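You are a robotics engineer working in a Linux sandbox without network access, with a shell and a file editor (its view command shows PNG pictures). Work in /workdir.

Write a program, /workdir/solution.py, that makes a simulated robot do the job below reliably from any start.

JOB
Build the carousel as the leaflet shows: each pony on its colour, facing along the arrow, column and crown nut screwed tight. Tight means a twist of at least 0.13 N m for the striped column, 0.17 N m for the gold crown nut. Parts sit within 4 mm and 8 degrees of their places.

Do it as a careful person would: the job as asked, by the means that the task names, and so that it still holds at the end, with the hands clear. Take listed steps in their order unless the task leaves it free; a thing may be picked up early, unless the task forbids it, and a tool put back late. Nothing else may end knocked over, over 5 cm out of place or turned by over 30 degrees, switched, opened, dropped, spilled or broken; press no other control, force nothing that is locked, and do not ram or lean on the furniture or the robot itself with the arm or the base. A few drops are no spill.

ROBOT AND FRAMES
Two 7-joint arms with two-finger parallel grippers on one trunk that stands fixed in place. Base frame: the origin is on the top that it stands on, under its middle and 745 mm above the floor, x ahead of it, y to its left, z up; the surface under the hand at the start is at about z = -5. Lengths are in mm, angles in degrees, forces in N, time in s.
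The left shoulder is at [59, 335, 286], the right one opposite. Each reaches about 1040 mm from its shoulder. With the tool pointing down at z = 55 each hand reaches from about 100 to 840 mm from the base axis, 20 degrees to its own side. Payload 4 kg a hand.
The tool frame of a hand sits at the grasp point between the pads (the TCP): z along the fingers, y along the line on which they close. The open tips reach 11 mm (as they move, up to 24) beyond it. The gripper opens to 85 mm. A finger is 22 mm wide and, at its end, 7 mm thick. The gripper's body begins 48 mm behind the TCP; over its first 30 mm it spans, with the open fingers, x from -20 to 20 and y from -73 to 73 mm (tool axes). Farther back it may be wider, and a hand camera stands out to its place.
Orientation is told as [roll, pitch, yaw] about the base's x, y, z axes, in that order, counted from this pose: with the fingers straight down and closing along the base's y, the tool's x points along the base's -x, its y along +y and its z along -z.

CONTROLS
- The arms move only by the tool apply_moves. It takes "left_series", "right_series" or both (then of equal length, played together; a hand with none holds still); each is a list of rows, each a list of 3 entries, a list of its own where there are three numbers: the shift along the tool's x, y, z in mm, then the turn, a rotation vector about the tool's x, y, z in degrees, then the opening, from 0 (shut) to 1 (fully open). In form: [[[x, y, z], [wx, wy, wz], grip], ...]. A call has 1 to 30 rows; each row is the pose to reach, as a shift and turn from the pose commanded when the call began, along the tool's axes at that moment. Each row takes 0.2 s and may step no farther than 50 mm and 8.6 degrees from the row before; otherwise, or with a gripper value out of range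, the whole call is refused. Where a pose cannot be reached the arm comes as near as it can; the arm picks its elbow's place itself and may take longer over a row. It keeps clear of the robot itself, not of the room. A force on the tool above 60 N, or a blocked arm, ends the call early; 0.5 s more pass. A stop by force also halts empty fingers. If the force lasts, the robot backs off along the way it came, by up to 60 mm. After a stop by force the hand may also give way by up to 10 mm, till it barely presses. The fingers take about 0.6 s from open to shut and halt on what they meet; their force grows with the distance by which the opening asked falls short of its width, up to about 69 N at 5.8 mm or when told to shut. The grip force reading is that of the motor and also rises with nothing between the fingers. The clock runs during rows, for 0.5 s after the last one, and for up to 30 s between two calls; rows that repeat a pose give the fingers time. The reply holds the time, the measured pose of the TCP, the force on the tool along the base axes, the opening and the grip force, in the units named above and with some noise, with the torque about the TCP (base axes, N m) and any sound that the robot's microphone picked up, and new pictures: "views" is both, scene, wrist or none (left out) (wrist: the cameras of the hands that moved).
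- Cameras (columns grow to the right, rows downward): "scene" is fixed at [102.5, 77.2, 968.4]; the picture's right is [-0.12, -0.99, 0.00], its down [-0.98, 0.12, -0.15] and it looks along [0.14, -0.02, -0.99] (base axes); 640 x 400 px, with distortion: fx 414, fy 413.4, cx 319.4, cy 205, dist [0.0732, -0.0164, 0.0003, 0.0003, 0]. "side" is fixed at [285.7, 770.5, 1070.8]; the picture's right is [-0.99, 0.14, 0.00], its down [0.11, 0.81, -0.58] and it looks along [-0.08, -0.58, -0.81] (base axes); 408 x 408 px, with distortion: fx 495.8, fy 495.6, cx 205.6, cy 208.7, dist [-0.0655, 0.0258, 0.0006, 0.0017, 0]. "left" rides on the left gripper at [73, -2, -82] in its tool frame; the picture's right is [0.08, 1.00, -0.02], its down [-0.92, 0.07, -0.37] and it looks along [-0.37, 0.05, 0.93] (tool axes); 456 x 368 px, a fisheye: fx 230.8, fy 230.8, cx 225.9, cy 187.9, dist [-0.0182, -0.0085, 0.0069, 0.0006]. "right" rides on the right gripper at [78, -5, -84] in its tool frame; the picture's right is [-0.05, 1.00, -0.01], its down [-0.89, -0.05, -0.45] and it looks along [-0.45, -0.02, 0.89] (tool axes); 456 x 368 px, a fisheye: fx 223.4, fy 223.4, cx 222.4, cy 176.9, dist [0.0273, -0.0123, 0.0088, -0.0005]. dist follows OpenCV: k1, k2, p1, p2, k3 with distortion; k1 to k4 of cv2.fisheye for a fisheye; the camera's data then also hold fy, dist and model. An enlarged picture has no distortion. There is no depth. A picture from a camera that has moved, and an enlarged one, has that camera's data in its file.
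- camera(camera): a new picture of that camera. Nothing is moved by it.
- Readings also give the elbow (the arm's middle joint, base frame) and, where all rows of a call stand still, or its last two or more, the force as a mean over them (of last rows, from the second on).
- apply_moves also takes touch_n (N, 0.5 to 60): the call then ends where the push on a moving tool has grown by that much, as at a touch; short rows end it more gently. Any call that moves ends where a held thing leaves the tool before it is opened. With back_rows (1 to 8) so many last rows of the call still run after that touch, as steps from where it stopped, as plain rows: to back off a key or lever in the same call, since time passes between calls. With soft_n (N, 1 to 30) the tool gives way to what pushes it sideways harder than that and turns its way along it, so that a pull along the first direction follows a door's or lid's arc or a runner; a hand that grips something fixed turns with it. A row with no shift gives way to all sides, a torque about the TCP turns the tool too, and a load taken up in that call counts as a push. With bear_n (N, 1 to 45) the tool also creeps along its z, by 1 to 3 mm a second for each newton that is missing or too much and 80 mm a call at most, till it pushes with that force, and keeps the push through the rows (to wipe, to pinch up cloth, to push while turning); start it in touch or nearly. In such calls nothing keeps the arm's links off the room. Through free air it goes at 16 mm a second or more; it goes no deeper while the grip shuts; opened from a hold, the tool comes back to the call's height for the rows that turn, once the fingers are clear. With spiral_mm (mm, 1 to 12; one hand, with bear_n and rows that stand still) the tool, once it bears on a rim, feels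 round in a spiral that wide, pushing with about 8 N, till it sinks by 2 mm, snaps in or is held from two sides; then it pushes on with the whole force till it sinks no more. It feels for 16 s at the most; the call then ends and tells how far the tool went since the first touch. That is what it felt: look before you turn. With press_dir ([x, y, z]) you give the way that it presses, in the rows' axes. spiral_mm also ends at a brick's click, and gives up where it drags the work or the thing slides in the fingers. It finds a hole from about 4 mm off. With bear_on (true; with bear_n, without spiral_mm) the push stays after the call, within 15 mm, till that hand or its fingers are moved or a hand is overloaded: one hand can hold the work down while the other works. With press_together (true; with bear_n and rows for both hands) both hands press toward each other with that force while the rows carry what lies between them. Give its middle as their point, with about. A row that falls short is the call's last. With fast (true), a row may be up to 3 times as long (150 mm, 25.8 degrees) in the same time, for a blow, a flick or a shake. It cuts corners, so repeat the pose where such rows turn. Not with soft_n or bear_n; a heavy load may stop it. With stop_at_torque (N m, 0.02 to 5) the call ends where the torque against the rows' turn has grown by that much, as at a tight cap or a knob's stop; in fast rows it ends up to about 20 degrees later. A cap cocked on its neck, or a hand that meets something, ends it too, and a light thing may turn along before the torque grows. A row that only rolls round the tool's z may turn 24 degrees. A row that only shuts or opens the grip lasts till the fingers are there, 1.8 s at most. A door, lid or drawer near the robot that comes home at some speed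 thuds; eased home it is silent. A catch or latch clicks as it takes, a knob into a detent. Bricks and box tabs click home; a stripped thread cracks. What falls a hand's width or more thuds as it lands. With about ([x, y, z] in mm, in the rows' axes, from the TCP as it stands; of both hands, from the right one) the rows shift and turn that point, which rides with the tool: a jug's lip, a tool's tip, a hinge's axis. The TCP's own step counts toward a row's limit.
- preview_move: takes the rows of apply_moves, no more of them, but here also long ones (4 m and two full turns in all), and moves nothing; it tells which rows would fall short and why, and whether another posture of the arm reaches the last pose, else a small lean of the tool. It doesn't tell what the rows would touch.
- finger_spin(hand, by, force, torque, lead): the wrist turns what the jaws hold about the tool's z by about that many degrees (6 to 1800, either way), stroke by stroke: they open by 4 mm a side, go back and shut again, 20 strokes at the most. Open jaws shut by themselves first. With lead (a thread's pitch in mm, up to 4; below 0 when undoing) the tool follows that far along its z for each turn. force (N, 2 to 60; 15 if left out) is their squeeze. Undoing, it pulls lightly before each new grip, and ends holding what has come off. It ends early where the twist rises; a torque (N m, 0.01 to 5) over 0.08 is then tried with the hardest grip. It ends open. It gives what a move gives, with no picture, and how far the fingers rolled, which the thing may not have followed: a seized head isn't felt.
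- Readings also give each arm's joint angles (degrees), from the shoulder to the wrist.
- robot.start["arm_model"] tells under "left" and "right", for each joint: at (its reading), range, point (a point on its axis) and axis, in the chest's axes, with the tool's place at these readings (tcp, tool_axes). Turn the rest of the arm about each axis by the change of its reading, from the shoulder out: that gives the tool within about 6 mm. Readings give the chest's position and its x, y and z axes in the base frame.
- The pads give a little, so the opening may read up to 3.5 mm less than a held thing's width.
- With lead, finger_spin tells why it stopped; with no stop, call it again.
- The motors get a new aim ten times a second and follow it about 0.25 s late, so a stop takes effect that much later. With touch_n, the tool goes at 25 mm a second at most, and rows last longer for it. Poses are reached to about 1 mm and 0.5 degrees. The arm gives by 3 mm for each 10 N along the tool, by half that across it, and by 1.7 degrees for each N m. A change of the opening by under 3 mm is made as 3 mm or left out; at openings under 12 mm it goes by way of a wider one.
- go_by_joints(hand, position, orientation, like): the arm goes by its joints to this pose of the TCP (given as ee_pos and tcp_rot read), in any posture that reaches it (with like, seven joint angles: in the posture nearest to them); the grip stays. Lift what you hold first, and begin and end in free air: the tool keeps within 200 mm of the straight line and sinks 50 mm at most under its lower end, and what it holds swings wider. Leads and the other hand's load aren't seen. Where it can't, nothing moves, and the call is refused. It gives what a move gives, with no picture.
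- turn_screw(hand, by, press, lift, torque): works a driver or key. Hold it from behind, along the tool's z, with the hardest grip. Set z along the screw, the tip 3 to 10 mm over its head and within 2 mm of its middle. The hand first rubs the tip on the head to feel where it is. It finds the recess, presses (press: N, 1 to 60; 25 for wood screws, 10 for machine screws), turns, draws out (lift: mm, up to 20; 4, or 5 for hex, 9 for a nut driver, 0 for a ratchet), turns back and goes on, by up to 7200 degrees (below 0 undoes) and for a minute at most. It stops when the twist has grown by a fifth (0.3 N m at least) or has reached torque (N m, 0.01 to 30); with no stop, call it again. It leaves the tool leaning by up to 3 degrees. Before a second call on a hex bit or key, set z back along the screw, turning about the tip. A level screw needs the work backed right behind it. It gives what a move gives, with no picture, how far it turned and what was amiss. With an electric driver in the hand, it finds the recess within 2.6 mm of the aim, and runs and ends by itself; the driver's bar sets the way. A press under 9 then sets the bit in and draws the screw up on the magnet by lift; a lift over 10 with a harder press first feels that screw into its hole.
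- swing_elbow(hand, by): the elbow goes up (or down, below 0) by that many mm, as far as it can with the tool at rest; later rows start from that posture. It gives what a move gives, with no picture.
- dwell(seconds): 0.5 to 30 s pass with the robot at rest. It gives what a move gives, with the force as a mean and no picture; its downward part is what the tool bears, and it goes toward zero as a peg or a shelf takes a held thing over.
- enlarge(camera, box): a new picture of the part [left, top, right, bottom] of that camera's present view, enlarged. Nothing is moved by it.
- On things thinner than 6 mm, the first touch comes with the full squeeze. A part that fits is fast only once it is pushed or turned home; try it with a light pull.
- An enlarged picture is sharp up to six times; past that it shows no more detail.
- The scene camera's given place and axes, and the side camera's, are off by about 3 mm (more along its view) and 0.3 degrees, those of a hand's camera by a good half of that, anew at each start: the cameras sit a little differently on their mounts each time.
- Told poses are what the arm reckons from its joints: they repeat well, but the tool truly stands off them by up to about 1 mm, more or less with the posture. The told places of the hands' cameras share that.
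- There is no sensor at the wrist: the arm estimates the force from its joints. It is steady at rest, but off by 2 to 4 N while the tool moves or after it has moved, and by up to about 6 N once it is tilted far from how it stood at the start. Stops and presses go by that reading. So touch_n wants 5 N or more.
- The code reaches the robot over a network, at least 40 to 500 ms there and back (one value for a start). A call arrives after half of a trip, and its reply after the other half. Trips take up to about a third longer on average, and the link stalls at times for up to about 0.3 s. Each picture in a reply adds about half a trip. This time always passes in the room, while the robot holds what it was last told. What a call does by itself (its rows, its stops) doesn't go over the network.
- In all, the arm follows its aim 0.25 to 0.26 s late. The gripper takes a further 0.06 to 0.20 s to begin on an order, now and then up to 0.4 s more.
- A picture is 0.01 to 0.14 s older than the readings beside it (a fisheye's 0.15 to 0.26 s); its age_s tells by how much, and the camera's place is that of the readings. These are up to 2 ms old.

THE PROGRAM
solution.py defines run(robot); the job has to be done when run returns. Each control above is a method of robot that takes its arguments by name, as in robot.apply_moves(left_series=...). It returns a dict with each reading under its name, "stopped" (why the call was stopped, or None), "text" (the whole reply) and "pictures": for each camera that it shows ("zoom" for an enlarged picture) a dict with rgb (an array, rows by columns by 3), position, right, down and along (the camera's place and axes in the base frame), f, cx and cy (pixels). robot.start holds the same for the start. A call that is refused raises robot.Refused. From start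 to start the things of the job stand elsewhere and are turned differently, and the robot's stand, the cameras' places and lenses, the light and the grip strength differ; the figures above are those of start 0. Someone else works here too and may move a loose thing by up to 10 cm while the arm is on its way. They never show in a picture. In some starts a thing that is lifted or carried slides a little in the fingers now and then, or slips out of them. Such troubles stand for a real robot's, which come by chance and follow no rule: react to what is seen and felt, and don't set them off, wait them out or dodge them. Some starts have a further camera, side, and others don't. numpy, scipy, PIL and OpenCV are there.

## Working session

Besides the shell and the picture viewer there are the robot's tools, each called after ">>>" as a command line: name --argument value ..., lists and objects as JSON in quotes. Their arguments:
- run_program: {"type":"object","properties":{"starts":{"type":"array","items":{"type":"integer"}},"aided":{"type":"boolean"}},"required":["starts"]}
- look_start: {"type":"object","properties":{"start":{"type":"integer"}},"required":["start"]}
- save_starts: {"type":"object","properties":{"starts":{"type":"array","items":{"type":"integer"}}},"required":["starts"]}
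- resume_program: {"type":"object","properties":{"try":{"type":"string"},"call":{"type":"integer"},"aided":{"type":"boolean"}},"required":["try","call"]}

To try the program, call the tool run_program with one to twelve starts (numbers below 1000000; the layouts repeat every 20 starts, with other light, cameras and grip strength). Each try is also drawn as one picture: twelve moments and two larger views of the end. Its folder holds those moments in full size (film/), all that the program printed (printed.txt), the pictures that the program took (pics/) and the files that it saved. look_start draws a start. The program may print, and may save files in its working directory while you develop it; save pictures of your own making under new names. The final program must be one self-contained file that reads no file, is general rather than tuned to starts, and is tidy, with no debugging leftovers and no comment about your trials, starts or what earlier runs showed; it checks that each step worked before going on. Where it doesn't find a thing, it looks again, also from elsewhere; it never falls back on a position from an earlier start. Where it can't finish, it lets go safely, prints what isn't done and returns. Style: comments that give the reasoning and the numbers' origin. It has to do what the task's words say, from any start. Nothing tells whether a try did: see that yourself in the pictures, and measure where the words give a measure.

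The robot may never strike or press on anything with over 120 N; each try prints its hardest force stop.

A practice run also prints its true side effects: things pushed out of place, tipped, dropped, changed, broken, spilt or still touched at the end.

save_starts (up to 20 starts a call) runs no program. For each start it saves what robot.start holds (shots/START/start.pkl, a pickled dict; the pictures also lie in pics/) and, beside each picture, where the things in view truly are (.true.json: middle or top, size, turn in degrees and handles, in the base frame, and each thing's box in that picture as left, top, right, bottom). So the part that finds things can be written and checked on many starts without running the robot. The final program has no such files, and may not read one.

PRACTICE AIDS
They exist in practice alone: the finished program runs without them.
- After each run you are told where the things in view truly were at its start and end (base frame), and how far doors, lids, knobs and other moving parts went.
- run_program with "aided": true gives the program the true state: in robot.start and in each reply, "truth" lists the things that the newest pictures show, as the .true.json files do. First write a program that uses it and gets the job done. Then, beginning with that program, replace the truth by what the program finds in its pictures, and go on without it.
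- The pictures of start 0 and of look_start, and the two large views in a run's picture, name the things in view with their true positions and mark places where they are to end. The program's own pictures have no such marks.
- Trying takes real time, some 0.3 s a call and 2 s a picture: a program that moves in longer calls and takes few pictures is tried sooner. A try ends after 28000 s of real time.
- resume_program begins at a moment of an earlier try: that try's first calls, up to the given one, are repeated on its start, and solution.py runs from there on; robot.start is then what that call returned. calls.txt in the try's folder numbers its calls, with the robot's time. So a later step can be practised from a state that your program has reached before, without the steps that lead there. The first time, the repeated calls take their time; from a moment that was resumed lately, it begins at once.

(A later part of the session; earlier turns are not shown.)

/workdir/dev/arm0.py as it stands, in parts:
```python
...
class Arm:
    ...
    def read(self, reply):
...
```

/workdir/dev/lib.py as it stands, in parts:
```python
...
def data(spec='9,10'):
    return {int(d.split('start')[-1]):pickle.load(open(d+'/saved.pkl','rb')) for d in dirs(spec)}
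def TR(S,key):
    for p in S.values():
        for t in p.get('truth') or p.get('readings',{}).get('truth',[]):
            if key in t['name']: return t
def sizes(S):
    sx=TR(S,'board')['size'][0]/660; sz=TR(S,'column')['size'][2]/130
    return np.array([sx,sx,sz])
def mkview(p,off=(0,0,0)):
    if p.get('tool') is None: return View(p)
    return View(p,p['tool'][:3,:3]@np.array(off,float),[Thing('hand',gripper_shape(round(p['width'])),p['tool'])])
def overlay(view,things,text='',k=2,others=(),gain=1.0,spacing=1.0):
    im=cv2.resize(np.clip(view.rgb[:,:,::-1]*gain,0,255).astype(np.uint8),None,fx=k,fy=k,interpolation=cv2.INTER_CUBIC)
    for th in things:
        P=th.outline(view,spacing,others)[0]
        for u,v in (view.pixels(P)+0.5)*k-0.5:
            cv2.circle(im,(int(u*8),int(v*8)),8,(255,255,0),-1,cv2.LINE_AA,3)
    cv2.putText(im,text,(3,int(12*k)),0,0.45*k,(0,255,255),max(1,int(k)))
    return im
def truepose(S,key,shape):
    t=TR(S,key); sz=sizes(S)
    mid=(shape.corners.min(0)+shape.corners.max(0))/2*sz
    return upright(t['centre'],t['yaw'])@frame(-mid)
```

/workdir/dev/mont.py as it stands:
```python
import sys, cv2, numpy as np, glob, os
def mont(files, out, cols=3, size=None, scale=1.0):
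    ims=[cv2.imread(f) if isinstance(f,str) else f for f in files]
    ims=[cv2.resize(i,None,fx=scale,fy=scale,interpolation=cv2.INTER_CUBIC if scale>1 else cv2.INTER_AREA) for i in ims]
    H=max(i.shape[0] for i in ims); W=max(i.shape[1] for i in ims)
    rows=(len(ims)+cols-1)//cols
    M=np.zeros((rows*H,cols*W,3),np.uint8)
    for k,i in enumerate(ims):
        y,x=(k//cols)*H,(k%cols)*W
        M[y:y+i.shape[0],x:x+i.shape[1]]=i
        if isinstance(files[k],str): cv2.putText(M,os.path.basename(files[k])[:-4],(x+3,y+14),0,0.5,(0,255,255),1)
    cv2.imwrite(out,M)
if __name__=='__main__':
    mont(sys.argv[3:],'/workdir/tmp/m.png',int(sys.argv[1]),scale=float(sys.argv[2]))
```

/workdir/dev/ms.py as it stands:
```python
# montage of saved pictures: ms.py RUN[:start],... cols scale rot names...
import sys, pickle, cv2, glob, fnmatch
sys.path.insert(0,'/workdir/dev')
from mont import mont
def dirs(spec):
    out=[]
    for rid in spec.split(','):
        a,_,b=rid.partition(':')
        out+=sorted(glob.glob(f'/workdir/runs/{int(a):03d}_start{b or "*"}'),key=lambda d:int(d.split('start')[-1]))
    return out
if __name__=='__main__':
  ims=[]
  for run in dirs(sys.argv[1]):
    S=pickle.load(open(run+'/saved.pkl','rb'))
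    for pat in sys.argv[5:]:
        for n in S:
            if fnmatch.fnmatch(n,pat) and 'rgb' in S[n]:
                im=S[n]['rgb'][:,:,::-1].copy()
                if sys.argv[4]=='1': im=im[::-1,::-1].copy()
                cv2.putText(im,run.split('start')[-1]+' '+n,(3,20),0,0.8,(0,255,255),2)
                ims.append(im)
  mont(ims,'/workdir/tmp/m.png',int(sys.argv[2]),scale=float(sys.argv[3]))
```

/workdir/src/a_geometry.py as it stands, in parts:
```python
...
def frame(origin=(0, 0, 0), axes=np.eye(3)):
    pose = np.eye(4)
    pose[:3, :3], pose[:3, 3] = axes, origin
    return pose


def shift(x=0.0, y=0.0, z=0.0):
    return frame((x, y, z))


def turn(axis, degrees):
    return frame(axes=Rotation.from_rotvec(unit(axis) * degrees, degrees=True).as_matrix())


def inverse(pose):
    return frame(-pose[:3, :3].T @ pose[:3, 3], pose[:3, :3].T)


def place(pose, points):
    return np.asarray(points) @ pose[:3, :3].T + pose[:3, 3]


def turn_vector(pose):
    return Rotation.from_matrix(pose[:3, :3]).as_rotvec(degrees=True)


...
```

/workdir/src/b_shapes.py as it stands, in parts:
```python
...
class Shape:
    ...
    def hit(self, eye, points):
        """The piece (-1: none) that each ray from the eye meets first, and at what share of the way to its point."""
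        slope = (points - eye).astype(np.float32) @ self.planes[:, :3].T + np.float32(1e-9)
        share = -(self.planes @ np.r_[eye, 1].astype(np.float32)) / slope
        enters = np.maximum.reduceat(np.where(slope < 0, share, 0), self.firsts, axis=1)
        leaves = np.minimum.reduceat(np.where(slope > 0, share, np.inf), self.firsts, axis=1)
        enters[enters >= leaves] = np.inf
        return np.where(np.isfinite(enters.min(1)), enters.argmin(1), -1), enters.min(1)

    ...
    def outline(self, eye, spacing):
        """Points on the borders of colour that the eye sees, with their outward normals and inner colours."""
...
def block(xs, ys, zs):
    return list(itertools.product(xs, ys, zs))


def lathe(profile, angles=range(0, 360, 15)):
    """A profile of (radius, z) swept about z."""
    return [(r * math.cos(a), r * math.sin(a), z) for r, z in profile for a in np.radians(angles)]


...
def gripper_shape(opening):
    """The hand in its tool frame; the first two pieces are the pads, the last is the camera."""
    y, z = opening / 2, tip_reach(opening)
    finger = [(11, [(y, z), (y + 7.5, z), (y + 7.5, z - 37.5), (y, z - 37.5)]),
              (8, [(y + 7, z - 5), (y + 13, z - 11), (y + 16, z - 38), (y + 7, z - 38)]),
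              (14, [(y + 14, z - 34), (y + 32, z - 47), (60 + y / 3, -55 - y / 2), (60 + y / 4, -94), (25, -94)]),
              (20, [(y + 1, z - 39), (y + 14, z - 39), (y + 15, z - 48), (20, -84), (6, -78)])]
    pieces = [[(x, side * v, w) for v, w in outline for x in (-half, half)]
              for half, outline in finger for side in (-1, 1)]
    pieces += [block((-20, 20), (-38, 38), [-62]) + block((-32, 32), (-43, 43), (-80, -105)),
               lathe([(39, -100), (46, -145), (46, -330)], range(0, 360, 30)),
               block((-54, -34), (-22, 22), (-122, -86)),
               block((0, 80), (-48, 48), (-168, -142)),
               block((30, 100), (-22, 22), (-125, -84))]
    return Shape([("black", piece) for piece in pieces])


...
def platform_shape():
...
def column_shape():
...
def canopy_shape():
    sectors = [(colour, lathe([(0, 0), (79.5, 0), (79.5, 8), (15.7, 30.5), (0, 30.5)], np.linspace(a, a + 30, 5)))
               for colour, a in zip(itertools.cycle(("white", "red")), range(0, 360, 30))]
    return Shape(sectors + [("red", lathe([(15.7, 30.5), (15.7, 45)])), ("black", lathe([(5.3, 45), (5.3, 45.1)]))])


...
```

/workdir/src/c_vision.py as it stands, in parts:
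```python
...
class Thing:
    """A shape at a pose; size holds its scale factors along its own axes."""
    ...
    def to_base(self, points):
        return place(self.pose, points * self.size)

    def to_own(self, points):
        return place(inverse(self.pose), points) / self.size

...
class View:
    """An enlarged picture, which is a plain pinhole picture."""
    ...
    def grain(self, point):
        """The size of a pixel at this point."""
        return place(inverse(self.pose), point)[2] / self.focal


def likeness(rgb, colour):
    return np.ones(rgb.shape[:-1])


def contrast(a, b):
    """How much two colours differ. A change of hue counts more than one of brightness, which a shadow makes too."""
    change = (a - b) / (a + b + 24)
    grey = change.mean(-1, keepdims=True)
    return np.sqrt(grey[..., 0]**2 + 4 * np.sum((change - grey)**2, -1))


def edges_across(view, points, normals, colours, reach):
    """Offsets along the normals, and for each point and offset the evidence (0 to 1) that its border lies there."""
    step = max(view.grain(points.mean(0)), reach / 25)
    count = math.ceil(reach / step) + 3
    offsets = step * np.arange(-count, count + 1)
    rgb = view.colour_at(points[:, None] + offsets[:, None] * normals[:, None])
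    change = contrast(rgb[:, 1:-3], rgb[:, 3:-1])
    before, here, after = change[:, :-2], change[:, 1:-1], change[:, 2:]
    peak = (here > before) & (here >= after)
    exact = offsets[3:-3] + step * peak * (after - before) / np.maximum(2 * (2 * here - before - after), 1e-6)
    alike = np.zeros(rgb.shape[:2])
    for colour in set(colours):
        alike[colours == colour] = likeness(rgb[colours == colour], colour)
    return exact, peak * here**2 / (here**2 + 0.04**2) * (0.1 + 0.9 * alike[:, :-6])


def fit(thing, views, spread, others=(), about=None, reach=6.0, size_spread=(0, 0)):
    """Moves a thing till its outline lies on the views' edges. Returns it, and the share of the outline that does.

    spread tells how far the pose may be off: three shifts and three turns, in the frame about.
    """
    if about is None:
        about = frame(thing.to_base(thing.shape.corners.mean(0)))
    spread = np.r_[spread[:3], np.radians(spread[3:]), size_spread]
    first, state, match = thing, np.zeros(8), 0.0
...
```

View /workdir/tmp/m.png

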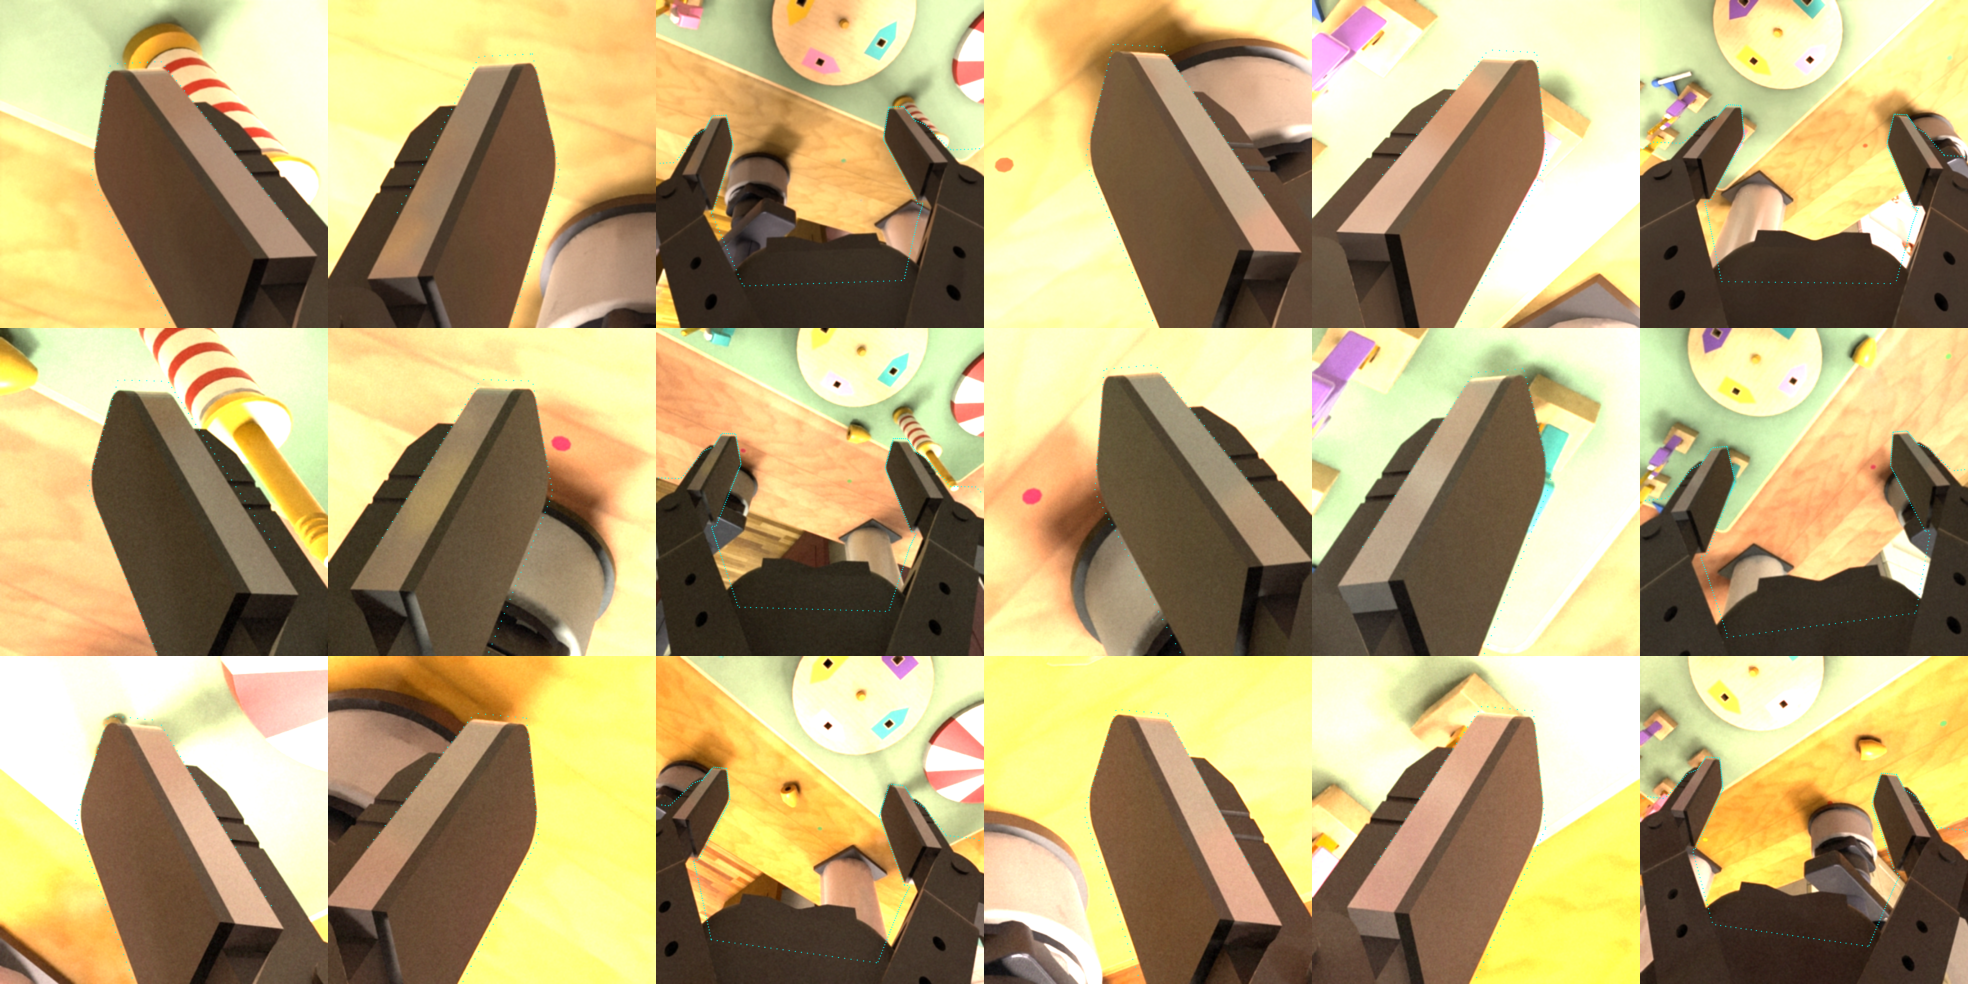

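```bash
cd /workdir && python3 - <<'EOF'
s=open('src/b_shapes.py').read()
s=s.replace('''        enters[enters >= leaves] = np.inf''','''        enters[(enters >= leaves) | (enters <= 0)] = np.inf''')
s=s.replace('''block((-20, 20), (-38, 38), [-62]) + block((-32, 32), (-43, 43), (-80, -105))''','''block((-31, 31), (-22, 22), [-63]) + block((-32, 32), (-43, 43), (-78, -105))''')
s=s.replace("block((30, 100), (-22, 22), (-125, -84))","block((30, 100), (-22, 22), (-125, -86))")
open('src/b_shapes.py','w').write(s)
EOF
cat > dev/shapeopt.py <<'EOF'
from lib import *
def refine(maker, p0, cases, prior=1.0, rounds=6, reach=3, verbose=True):
    """maker(p)->pieces; cases: list of dict(thing, views, spread, others, about, size_spread). Joint GN with the poses eliminated."""
    p0=np.array(p0,float); p=p0.copy(); prior=np.broadcast_to(prior,p.shape)
    for it in range(rounds):
        sh=Shape(maker(p))
        C=sh.corners
        dC=np.array([(np.vstack([np.array(c,float) for _,c in maker(p+1e-3*e)])-C)/1e-3 for e in np.eye(len(p))])
        own=np.concatenate([[k]*len(c) for k,(_,c) in enumerate(sh.pieces)])
        idx=lambda pts: (np.linalg.norm(pts[:,None]-C,axis=2)+1e3*(sh.owners[:,None]!=own)).argmin(1)
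        ia,ib=idx(sh.edges[:,0]),idx(sh.edges[:,1])
        H=np.diag(1/prior**2); g=(p0-p)/prior**2; ms=[]
        for c in cases:
            th=c['thing']; th=Thing(th.name,sh,th.pose,th.size)
            ss=c.get('size_spread',(0,0))
            f,m=fit(th,c['views'],c['spread'],c.get('others',()),c.get('about'),reach=c.get('reach',6),size_spread=ss)
            c['fit'],c['match']=f,m; ms.append(m)
            about=c.get('about'); about=frame(f.to_base(C.mean(0))) if about is None else about
            spread=np.r_[c['spread'][:3],np.radians(c['spread'][3:]),ss]
            mv=inverse(about)@f.pose@inverse(th.pose)@about
            state=np.r_[mv[:3,3],np.radians(turn_vector(mv)),(f.size-th.size)[[0,2]]]/np.maximum(spread,1e-9)*(spread>0)
            A=np.zeros((8+len(p),)*2); b=np.zeros(8+len(p)); A[:8,:8]=np.eye(8); b[:8]=-state
            for v in c['views']:
                P,N,col,_=f.outline(v,0.75,c.get('others',()))
                if not len(P): continue
                Q=f.to_own(P); a,e=sh.edges[:,0],sh.edges[:,1]-sh.edges[:,0]
                t=np.clip(((Q[:,None]-a)*e).sum(2)/(e*e).sum(1),0,1)
                k=(np.linalg.norm(Q[:,None]-a-t[...,None]*e,axis=2)+1e3*(col[:,None]!=sh.colours[sh.owners])).argmin(1); t=t[np.arange(len(k)),k][:,None]
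                No=N@f.pose[:3,:3]
                J=((dC[:,ia[k]]*(1-t)+dC[:,ib[k]]*t)*f.size*No).sum(2).T
                lever,n=place(inverse(about),P),N@about[:3,:3]; grow=Q*No
                J=np.c_[np.c_[n,np.cross(lever,n),grow[:,:2].sum(1),grow[:,2]]*spread,J]
                w=max(np.interp(it,[0,rounds-2],[reach/3,0.3]),0.7*v.grain(P.mean(0)))
                off,ev=edges_across(v,P,N,col,3*w+1)
                near=ev*np.exp(-0.5*(off/w)**2); W=near.max(1)/(8*w*w); aim=off[np.arange(len(P)),near.argmax(1)]
                A+=J.T*W@J; b+=J.T*W@aim
            K=A[8:,:8]@np.linalg.inv(A[:8,:8])
            H+=A[8:,8:]-K@A[:8,8:]; g+=b[8:]-K@b[:8]
        p+=np.linalg.solve(H,g)
        if verbose: print(round(np.mean(ms),3),p if it==rounds-1 or len(p)<12 else '')
    print('sd',np.sqrt(np.diag(np.linalg.inv(H))))
    return p
EOF
cat > dev/t3.py <<'EOF'
from shapeopt import *
D=data(); ims=[]
def maker(p):
    hw,tip,r,y0,y1,th=p
    o=[(s*(hw-r+r*math.cos(a)),tip-r+r*math.sin(a)) for s in(-1,1) for a in np.radians([0,30,60,90])]+[(-hw,-26.5),(hw,-26.5)]
    return [('black',[(x,s*(y0+(y1-y0)*(11-z)/37.5+d),z) for x,z in o for d in (0,th)]) for s in(-1,1)]
cases=[]
for st,S in D.items():
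  for n in 'rl':
    p=S[n+'_f1']
    rest=Thing('rest',Shape(gripper_shape(85.3).pieces[2:-1]),p['tool'])
    cases.append(dict(st=st,n=n,thing=Thing('pads',None,p['tool']),views=[View(S[n+k]) for k in('_f1','_f2')],spread=[1.2,1.2,1.6,0,0,0],about=p['tool'],others=[rest]))
p=refine(maker,[11,11,3.5,42.7,42.7,7.5],cases,prior=[0.2,0.5,2,0.5,0.5,1])
for c in cases:
    S=D[c['st']]; n=c['n']; f=c['fit']
    off=-(inverse(c['thing'].pose)@f.pose)[:3,3]
    out=[]
    for o in (np.zeros(3),off):
        sh=platform_shape(); th=Thing('p',sh,truepose(S,'platform',sh)@shift(z=1.5),sizes(S))
        g,mm=fit(th,[mkview(S[n+k],o) for k in('_plat1','_plat2')],[5,5,5,0,0,3],reach=8,size_spread=(0.02,0))
        out+=[(g.pose-th.pose)[:3,3],round(mm,2),round(g.size[0]/th.size[0],3)]
    print(c['st'],n,off,round(c['match'],2),*out)
    if c['st'] in(0,1,5):
        ims+=[overlay(v,[f],'',others=c['others'],gain=1.5,spacing=0.5) for v in c['views']]
mont(ims,'/workdir/tmp/m.png',4,scale=0.45)
EOF
cd dev && python3 t3.py
```

```text
0.581 [10.95 10.85  4.91 42.41 42.44  6.64]
0.777 [10.94 10.91  4.93 42.23 42.27  6.44]
0.785 [10.93 10.91  4.89 42.22 42.27  6.45]
0.785 [10.91 10.91  4.83 42.22 42.26  6.47]
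0.774 [10.86 10.9   4.71 42.22 42.23  6.52]
0.774 [10.85 10.9   4.7  42.22 42.23  6.52]
sd [0.12 0.36 0.37 0.13 0.15 0.15]
0 r [0.53 0.27 1.18] 0.76 [-1.35  0.95  4.29] 0.68 0.991 [-0.94  0.79  2.36] 0.69 0.995
0 l [-2.42 -0.24  2.32] 0.79 [ 0.56 -1.05  1.34] 0.65 1.006 [-1.16 -0.41  2.79] 0.7 0.992
1 r [-0.35  0.15  0.52] 0.75 [-0.32 -0.61  0.98] 0.7 0.999 [-0.56 -0.78  0.98] 0.69 0.997
1 l [ 0.87  0.51 -3.47] 0.49 [ 1.81 -1.91 -2.55] 0.49 1.017 [ 1.66 -2.56  0.26] 0.46 1.019
2 r [ 2.61  0.36 -4.51] 0.83 [-2.57  1.34  1.23] 0.47 0.981 [-0.5   1.53  1.83] 0.5 0.997
2 l [ 0.06 -2.51 -0.21] 0.8 [-1.73 -1.48  1.38] 0.45 0.998 [-0.12  0.69  0.67] 0.69 1.001
4 r [ 1.31 -0.84 -1.95] 0.82 [-2.47 -0.79  1.61] 0.53 0.987 [-2.24  0.12  1.93] 0.7 0.994
4 l [-1.48  0.42  2.71] 0.79 [-0.06  0.51  0.79] 0.64 1.007 [-1.14  0.34  0.26] 0.68 0.998
5 r [-0.21  1.86  0.41] 0.79 [-1.34  2.05  1.75] 0.49 0.998 [-0.05  0.57  1.56] 0.68 0.998
5 l [-1.31 -0.75  0.9 ] 0.82 [-0.22 -0.17 -0.29] 0.5 1.006 [-0.7   0.61  0.83] 0.66 0.997
9 r [-0.8  -0.8   1.21] 0.79 [0.45 0.22 2.77] 0.77 0.997 [-0.25  0.75  2.78] 0.66 0.992
9 l [-0.56 -0.29 -1.71] 0.84 [-0.29 -0.44 -0.72] 0.57 0.997 [-0.52 -0.09  1.83] 0.65 0.994
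14 r [ 0.84  0.1  -1.12] 0.81 [ 0.31 -1.77  0.87] 0.68 0.999 [ 0.93 -1.72  0.71] 0.69 1.004
14 l [ 1.12 -2.08  2.51] 0.74 [-1.45 -2.51  5.5 ] 0.45 0.991 [ 0.67 -0.87  0.76] 0.68 1.0
15 r [ 1.71 -0.74 -0.48] 0.79 [-1.95 -1.79  4.87] 0.56 0.985 [-0.96 -0.93  2.89] 0.73 0.994
15 l [-0.21  2.09  0.46] 0.77 [-0.88  0.46  1.47] 0.51 1.001 [-1.16 -1.24  1.19] 0.53 1.0
19 r [-0.22  0.48  2.09] 0.77 [-0.73 -0.34  3.41] 0.54 1.0 [-0.68 -0.76  1.58] 0.63 0.999
19 l [ 2.07 -0.25  0.15] 0.8 [-1.84 -0.03  3.37] 0.67 0.987 [-0.35 -0.19  0.11] 0.69 1.0
```

```bash
cd /workdir && cat > dev/t4.py <<'EOF'
from shapeopt import *
D=data(); S4=data('4')[0]
def case(S,n,key,sh,spread,**k):
    return dict(thing=Thing(key,sh,truepose(S,key,sh),sizes(S)),views=[mkview(S[n])],spread=spread,n=n,**k)
def show(cases):
    for c in cases: c['im']=overlay(c['views'][0],[c['fit']],'%s %.2f'%(c['n'],c['match']),others=c.get('others',()))
    d=np.array([(c['fit'].pose-c['thing'].pose)[:3,3] for c in cases]); print('offset',d.mean(0),d.std(0), np.array([c['match'] for c in cases]))
ims=[]
def plat(p):
    R,b0,b1,ch,rs,a0,aw,a1,a2,h,s1,s2,sr,sr2,Rb=p
    around=range(0,360,6)
    arrow=[(x,y,z) for x,y in [(a0,-aw),(a0,aw),(a1,-aw),(a1,aw),(a2,0)] for z in (0,0.1)]
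    pieces=[("red",lathe([(Rb,b0),(Rb,b1)],around)),("wood",lathe([(R,b1),(R,22-ch),(R-ch,22)],around)),("gold",lathe([(sr,22),(sr,s1),(sr2,s2)]))]
    for c,a in zip(PONY_COLOURS,(0,90,270,180)):
        so=turn(Z,a)@shift(rs,0,22)@turn(Z,90)
        pieces+=[(c,place(so,arrow)),("black",place(so,block((-h,h),(-h,h),(0.1,0.2))))]
    return pieces
sh=platform_shape()
cs=[case(S,n,'platform',sh,[2,2,3,.2,.2,1],reach=8) for S in D.values() for n in ('r_plat1','l_plat2')]+[case(S4,n,'platform',sh,[2,2,3,.2,.2,1],reach=8) for n in('plat','stud')]
refine(plat,[80,3,19,1,53.3,-20,12,12,30,4.3,30,34,4.8,3.4,80],cs,prior=[0.03,1,1,0.1]+[1]*10+[0.1]); show(cs); ims+=[cs[i]['im'] for i in(0,-2,-1)]
def col(p):
    f1,f2,b0,bw,bp,c0,c1,c2,rc,rf,r,rs,rt,rc2=p
    zs=[f2]+[b0+k*bp+d for k in range(4) for d in(0,bw)]+[c0]
    return [("gold",lathe([(rf,0),(rf,f1),(r,f2)])),*[(c,lathe([(r,a),(r,b)])) for c,(a,b) in zip(itertools.cycle(("white","red")),itertools.pairwise(zs))],
      ("gold",lathe([(r,c0),(rc,c1),(rc2,c2)])),("gold",lathe([(rs,c2),(rs,126.5),(rt,130)]))]
sh=column_shape()
cs=[case(S,n,'column',sh,[2,2,2,.2,.2,0],reach=6) for S in D.values() for n in ('r_col1','r_col2') if n in S]+[case(S4,n,'column',sh,[2,2,2,.2,.2,0]) for n in('col','coltop')]
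refine(col,[6.5,10.5,21,5,14.5,75.5,82,83,15,15,12,4.8,3.5,14],cs); show(cs); ims+=[cs[i]['im'] for i in(2,-2,-1)]
def can(p):
    R,z0,r1,z1,rh,zh,zt,hole=p
    return [(c,lathe([(0,0),(R,0),(R,z0),(r1,z1),(rh,zh),(0,zh)],np.linspace(a,a+30,5))) for c,a in zip(itertools.cycle(("white","red")),range(0,360,30))]+[("red",lathe([(rh,zh),(rh,zt)])),("black",lathe([(hole,zt),(hole,zt+.1)]))]
sh=canopy_shape()
cs=[case(S,n,'canopy',sh,[2,2,2,.2,.2,1],reach=6) for S in D.values() for n in ('r_can1','r_can2') if n in S]+[case(S4,n,'canopy',sh,[2,2,2,.2,.2,1]) for n in('can',)]
refine(can,[80,8,45,22,15.7,30.5,45,5.3],cs,prior=[.03,1,3,1,1,1,1,1]); show(cs); ims+=[cs[i]['im'] for i in(2,3,-1)]
mont(ims,'/workdir/tmp/m.png',3,scale=0.62)
EOF
cd dev && time python3 t4.py
```

```text
0.714 
0.835 
0.851 
0.853 
0.856 
0.86 [ 80.     3.07  20.93   0.59  52.87 -19.78  11.78  11.79  29.66   3.89  29.1   33.44   4.72   3.15  80.17]
sd [0.03 0.14 0.29 0.05 0.03 0.04 0.02 0.08 0.08 0.02 0.33 0.29 0.05 0.18 0.04]
offset [-0.25 -0.47  2.55] [1.49 1.24 1.73] [0.91 0.89 0.88 0.86 0.87 0.88 0.9  0.86 0.92 0.88 0.9  0.88 0.89 0.85 0.91 0.83 0.87 0.88 0.67 0.67]
0.573 
0.646 
0.65 
0.661 
0.67 
0.675 [ 8.18 13.79 21.23  4.47 14.19 76.12 81.5  83.14 15.13 14.72 12.15  4.49  3.2  13.5 ]
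sd [0.43 0.16 0.13 0.06 0.04 0.17 0.17 0.24 0.05 0.06 0.04 0.04 0.17 0.37]
offset [-0.86 -0.    0.36] [1.15 1.46 1.53] [0.63 0.76 0.81 0.66 0.73 0.63 0.81 0.81 0.04 0.76 0.8  0.8  0.8  0.64 0.19 0.8  0.76 0.69 0.76 0.62]
0.516 [80.    9.68 43.62 21.13 15.64 29.59 44.65  5.12]
0.713 [80.    9.89 42.29 21.08 15.6  28.92 44.49  5.15]
0.745 [80.    9.91 42.31 21.01 15.6  28.84 44.48  5.15]
0.746 [80.    9.9  42.3  20.99 15.6  28.81 44.46  5.16]
0.745 [80.    9.87 42.27 20.97 15.62 28.77 44.41  5.16]
0.746 [80.    9.87 42.25 20.97 15.63 28.75 44.4   5.17]
sd [0.03 0.1  2.25 0.66 0.04 0.09 0.1  0.05]
offset [-1.1   0.37  0.07] [1.27 1.39 1.86] [0.71 0.73 0.73 0.74 0.63 0.67 0.83 0.83 0.79 0.84 0.88 0.84 0.67 0.73 0.79 0.77 0.66 0.71 0.63]
real	0m43.121s
user	1m23.164s
sys	0m1.155s
```

View /workdir/tmp/m.png

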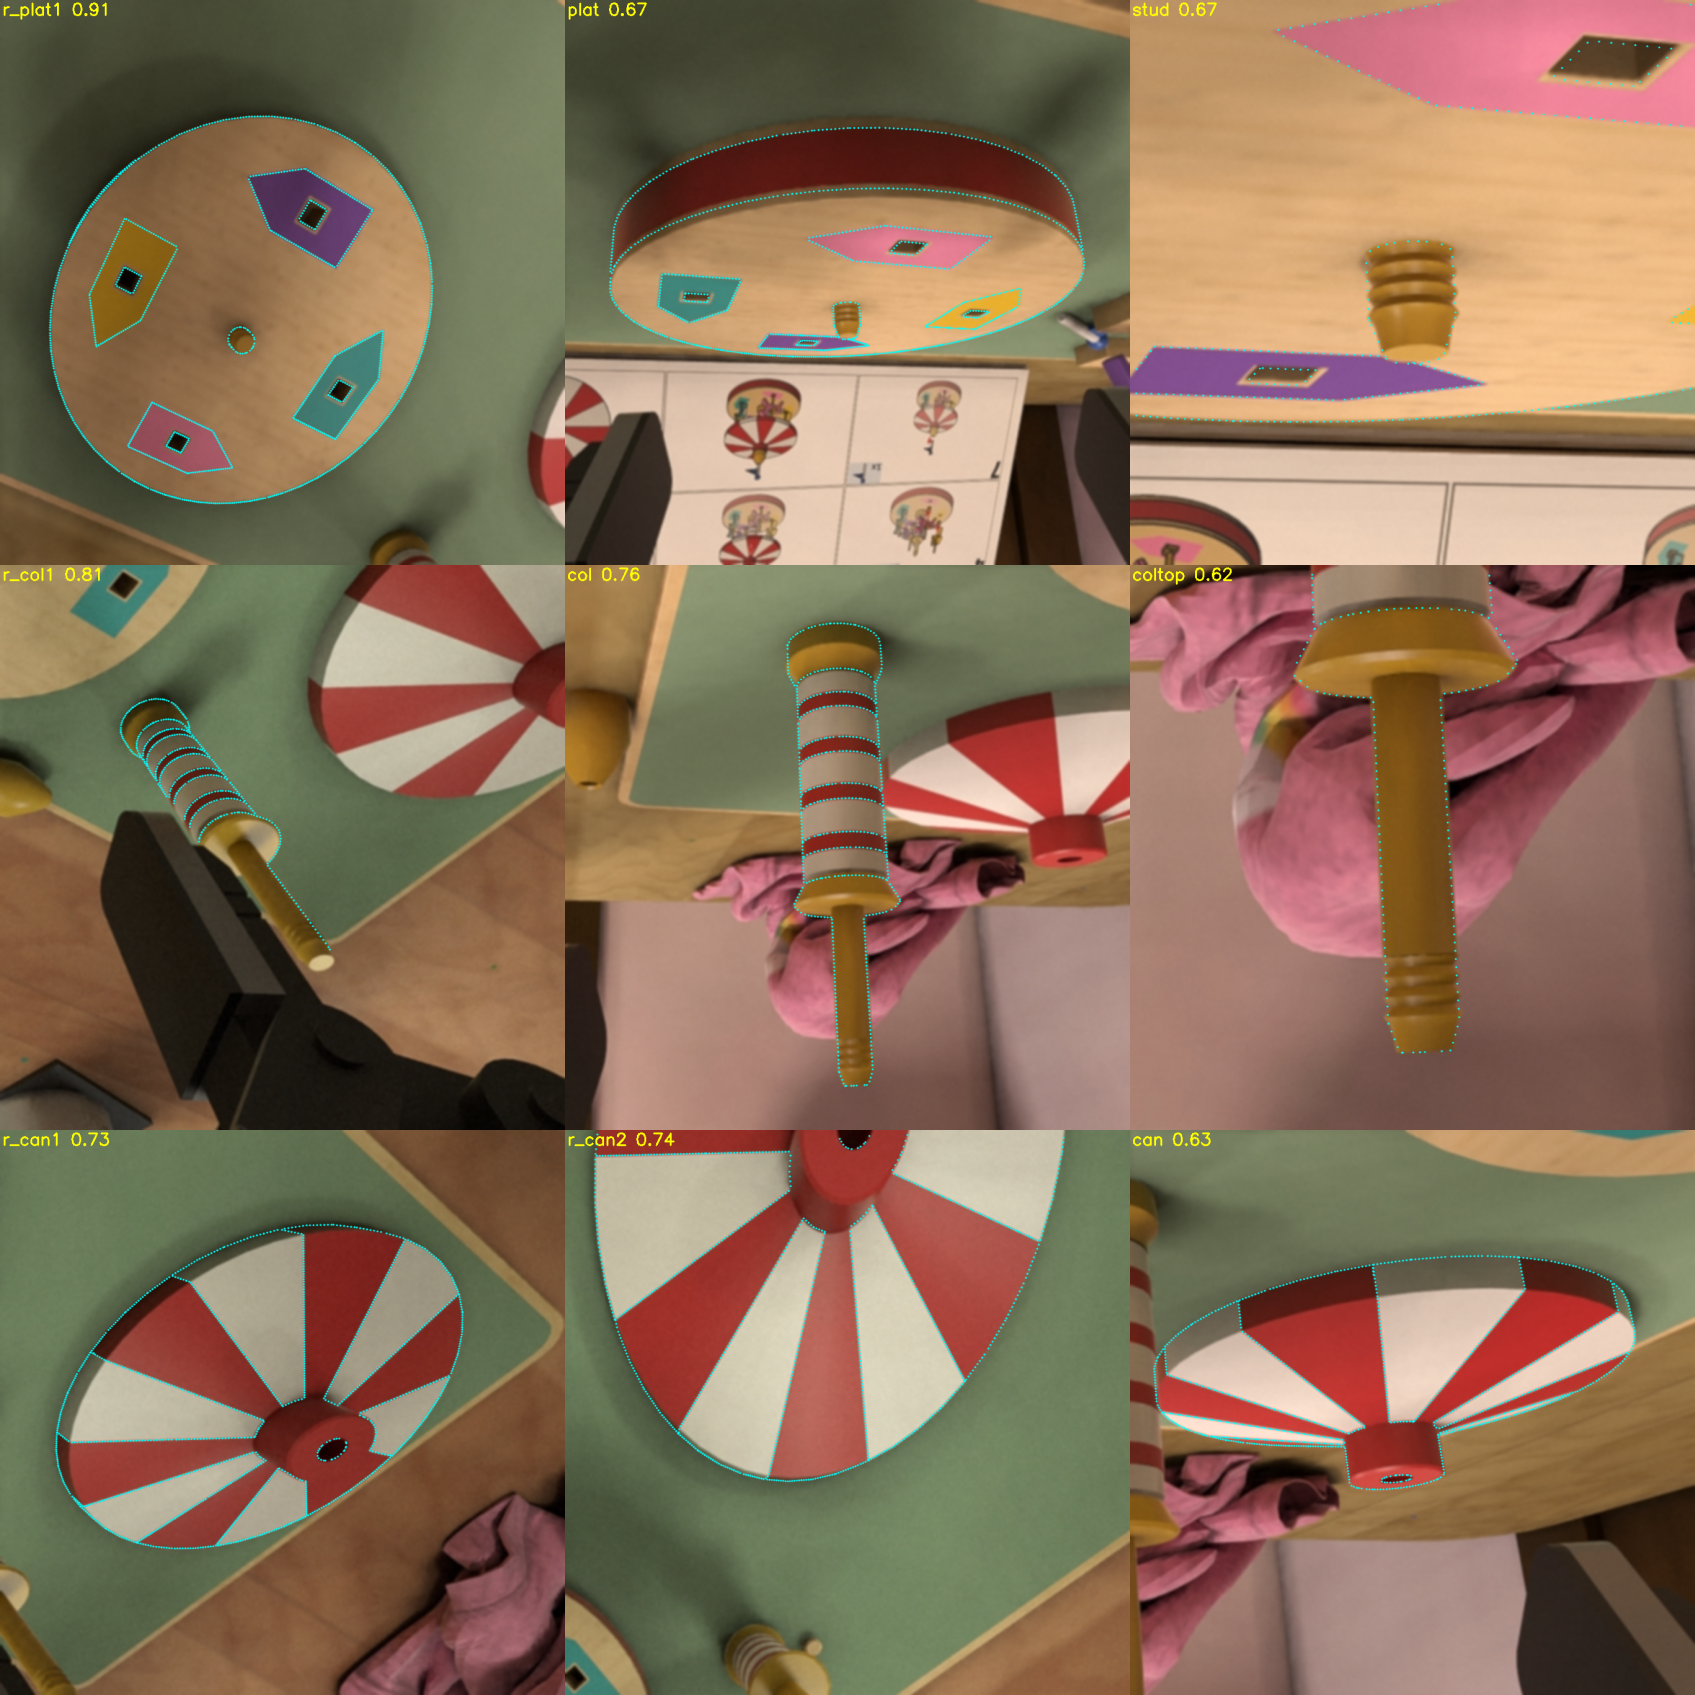

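```bash
cd /workdir && python3 - <<'EOF'
s=open('src/c_vision.py').read()
s=s.replace('''    change = contrast(rgb[:, 1:-3], rgb[:, 3:-1])
''','''    change = np.linalg.norm(rgb[:, 1:-3]**GAMMA - rgb[:, 3:-1]**GAMMA, axis=-1)
    strength = contrast(rgb[:, 2:-4], rgb[:, 4:-2])**2
''').replace("peak * here**2 / (here**2 + 0.04**2)","peak * strength / (strength + 0.04**2)")
s=s.replace("def likeness","GAMMA=1\ndef likeness")
open('src/c_vision.py','w').write(s)
EOF
grep -h "truth" runs/00[78]_start0/printed.txt | tail -8; cd dev; export OMP_NUM_THREADS=1 OPENBLAS_NUM_THREADS=1; python3 t4.py | grep -v '^0.... $' > /tmp/a.txt & sleep 3; sed -i 's/GAMMA=1/GAMMA=2/' ../src/c_vision.py; python3 t4.py | grep -v '^0.... $' > /tmp/b.txt; wait; cat /tmp/a.txt /tmp/b.txt; python3 - <<'EOF'
from lib import *
for st,S in data().items():
    print(st,sizes(S),[(k,TR(S,k)['size'],TR(S,k)['foot_top_z']) for k in('platform','column','canopy','board')], TR(S,'teal')['size'],TR(S,'nut')['size'],TR(S,'pennant')['size'])
EOF
```

```text
   truth platform ([297.0, 74.0, 17.0], -15.0, 0)
   truth board ([318.0, 86.0, 4.0], -81.0, 0)
   truth column ([294.0, 75.0, 88.0], -166.0, 0)
   truth platform ([294.0, 75.0, 17.0], -25.0, 0)
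   truth board ([317.0, 85.0, 4.0], -81.0, 0)
   truth column ([296.0, 76.0, 88.0], 150.0, 0)
   truth platform ([296.0, 76.0, 17.0], -69.0, 0)
   truth board ([315.0, 83.0, 4.0], -81.0, 0)
0.79 
0.88 
0.881 [ 79.99   2.86  19.51   0.56  53.02 -20.02  11.98  11.92  30.04   4.15  28.68  33.37   5.1    3.39  80.2 ]
sd [0.03 0.14 0.22 0.05 0.03 0.04 0.02 0.08 0.08 0.02 0.33 0.28 0.05 0.18 0.04]
offset [-0.29 -0.71  1.9 ] [1.49 1.28 1.82] [0.93 0.9  0.9  0.87 0.92 0.88 0.92 0.87 0.95 0.88 0.93 0.88 0.93 0.87 0.92 0.86 0.92 0.88 0.76 0.66]
0.667 [ 7.89 13.12 21.2   5.02 14.16 74.23 81.44 82.69 14.91 14.87 12.11  4.65  3.43 14.06]
sd [0.39 0.18 0.13 0.06 0.04 0.15 0.21 0.22 0.06 0.06 0.04 0.04 0.16 0.27]
offset [-0.77  0.13  0.04] [0.97 1.39 1.53] [0.58 0.74 0.81 0.73 0.71 0.7  0.83 0.77 0.04 0.76 0.8  0.8  0.77 0.73 0.18 0.5  0.71 0.72 0.81 0.65]
0.546 [80.    9.99 43.82 21.2  15.85 29.69 44.69  5.28]
0.84 [79.99 10.24 42.82 21.24 15.86 29.12 44.85  5.32]
0.884 [79.99 10.28 42.83 21.22 15.86 29.11 44.86  5.32]
0.885 [79.99 10.3  42.87 21.22 15.86 29.12 44.88  5.32]
0.885 [79.99 10.28 42.81 21.22 15.87 29.1  44.87  5.33]
0.885 [79.99 10.27 42.81 21.21 15.87 29.1  44.87  5.33]
sd [0.03 0.09 2.25 0.66 0.04 0.08 0.1  0.05]
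offset [-1.05  0.25 -0.52] [1.3  1.41 1.9 ] [0.9  0.85 0.89 0.82 0.87 0.83 0.89 0.9  0.9  0.97 0.93 0.91 0.89 0.88 0.91 0.88 0.87 0.88 0.85]
0.874 [ 79.99   2.6   21.76   0.65  53.06 -20.14  12.11  11.98  30.28   4.36  28.81  33.32   5.19   3.53  80.15]
sd [0.03 0.14 0.32 0.05 0.03 0.04 0.02 0.08 0.08 0.02 0.33 0.27 0.06 0.18 0.05]
offset [-0.29 -0.82  1.6 ] [1.5  1.29 1.85] [0.92 0.89 0.89 0.86 0.92 0.87 0.91 0.87 0.93 0.87 0.92 0.88 0.92 0.87 0.91 0.86 0.91 0.87 0.74 0.67]
0.65 
0.668 [ 8.01 12.96 21.23  5.34 14.14 74.3  80.78 82.59 14.64 14.85 12.12  4.73  3.46 14.28]
sd [0.39 0.17 0.13 0.06 0.04 0.15 0.3  0.18 0.07 0.06 0.04 0.04 0.17 0.13]
offset [-0.78  0.22 -0.04] [0.95 1.36 1.51] [0.59 0.7  0.81 0.73 0.75 0.69 0.83 0.75 0.05 0.72 0.82 0.76 0.78 0.7  0.2  0.53 0.78 0.71 0.8  0.66]
0.54 [79.99 10.19 44.45 21.1  15.91 29.88 44.89  5.47]
0.842 [79.99 10.46 45.   22.   16.   29.33 45.06  5.51]
0.793 [79.98 10.58 44.08 21.23 16.   29.35 45.15  5.5 ]
0.884 [79.98 10.59 43.22 21.43 16.   29.36 45.18  5.51]
0.884 [79.98 10.59 43.21 21.42 16.01 29.37 45.19  5.51]
0.885 [79.98 10.59 43.25 21.4  16.01 29.37 45.19  5.51]
sd [0.03 0.09 2.25 0.66 0.04 0.09 0.1  0.05]
offset [-0.98  0.11 -1.03] [1.33 1.42 1.92] [0.9  0.83 0.89 0.83 0.9  0.86 0.87 0.9  0.89 0.96 0.9  0.89 0.9  0.87 0.89 0.88 0.89 0.91 0.86]
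0 [1. 1. 1.] [('platform', [160.0, 160.0, 34.0], [0.0, 34.0]), ('column', [30.0, 30.0, 130.0], [0.0, 130.0]), ('canopy', [159.0, 159.0, 45.0], [0.0, 46.0]), ('board', [659.0, 280.0, 19.0], [-5.0, 14.0])] [59.0, 12.0, 97.0] [27.0, 27.0, 32.0] [36.0, 12.0, 59.0]
1 [0.93 0.93 1.02] [('platform', [148.0, 148.0, 35.0], [2.0, 37.0]), ('column', [28.0, 28.0, 133.0], [2.0, 136.0]), ('canopy', [147.0, 147.0, 46.0], [2.0, 49.0]), ('board', [612.0, 260.0, 19.0], [-4.0, 16.0])] [55.0, 11.0, 100.0] [25.0, 25.0, 33.0] [33.0, 11.0, 61.0]
2 [0.94 0.94 1.04] [('platform', [151.0, 151.0, 35.0], [-1.0, 35.0]), ('column', [28.0, 28.0, 135.0], [-1.0, 134.0]), ('canopy', [150.0, 150.0, 47.0], [-1.0, 47.0]), ('board', [622.0, 264.0, 20.0], [-7.0, 13.0])] [56.0, 11.0, 101.0] [26.0, 26.0, 33.0] [34.0, 11.0, 62.0]
4 [0.96 0.96 1.06] [('platform', [153.0, 153.0, 36.0], [2.0, 38.0]), ('column', [29.0, 29.0, 138.0], [2.0, 140.0]), ('canopy', [152.0, 152.0, 48.0], [2.0, 50.0]), ('board', [631.0, 268.0, 20.0], [-4.0, 16.0])] [57.0, 11.0, 103.0] [26.0, 26.0, 34.0] [34.0, 11.0, 63.0]
5 [0.96 0.96 1.03] [('platform', [153.0, 153.0, 35.0], [-2.0, 33.0]), ('column', [29.0, 29.0, 134.0], [-2.0, 133.0]), ('canopy', [152.0, 152.0, 47.0], [-2.0, 45.0]), ('board', [633.0, 269.0, 19.0], [-8.0, 12.0])] [57.0, 12.0, 100.0] [26.0, 26.0, 33.0] [35.0, 12.0, 61.0]
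9 [0.95 0.95 1.01] [('platform', [152.0, 152.0, 34.0], [-2.0, 32.0]), ('column', [28.0, 28.0, 131.0], [-2.0, 129.0]), ('canopy', [151.0, 151.0, 46.0], [-2.0, 44.0]), ('board', [625.0, 265.0, 19.0], [-8.0, 11.0])] [56.0, 11.0, 98.0] [26.0, 26.0, 32.0] [34.0, 11.0, 60.0]
14 [0.97 0.97 1.06] [('platform', [155.0, 155.0, 36.0], [2.0, 38.0]), ('column', [29.0, 29.0, 138.0], [2.0, 140.0]), ('canopy', [154.0, 154.0, 48.0], [2.0, 50.0]), ('board', [639.0, 271.0, 20.0], [-4.0, 16.0])] [58.0, 12.0, 103.0] [26.0, 26.0, 34.0] [35.0, 12.0, 63.0]
15 [0.94 0.94 1.  ] [('platform', [150.0, 150.0, 34.0], [-4.0, 30.0]), ('column', [28.0, 28.0, 130.0], [-4.0, 127.0]), ('canopy', [149.0, 149.0, 45.0], [-4.0, 42.0]), ('board', [618.0, 262.0, 19.0], [-9.0, 9.0])] [56.0, 11.0, 97.0] [25.0, 25.0, 32.0] [34.0, 11.0, 60.0]
19 [0.95 0.95 0.98] [('platform', [152.0, 152.0, 33.0], [4.0, 38.0]), ('column', [29.0, 29.0, 128.0], [4.0, 132.0]), ('canopy', [151.0, 151.0, 45.0], [4.0, 49.0]), ('board', [629.0, 267.0, 19.0], [-2.0, 17.0])] [57.0, 11.0, 96.0] [26.0, 26.0, 32.0] [34.0, 11.0, 59.0]
```

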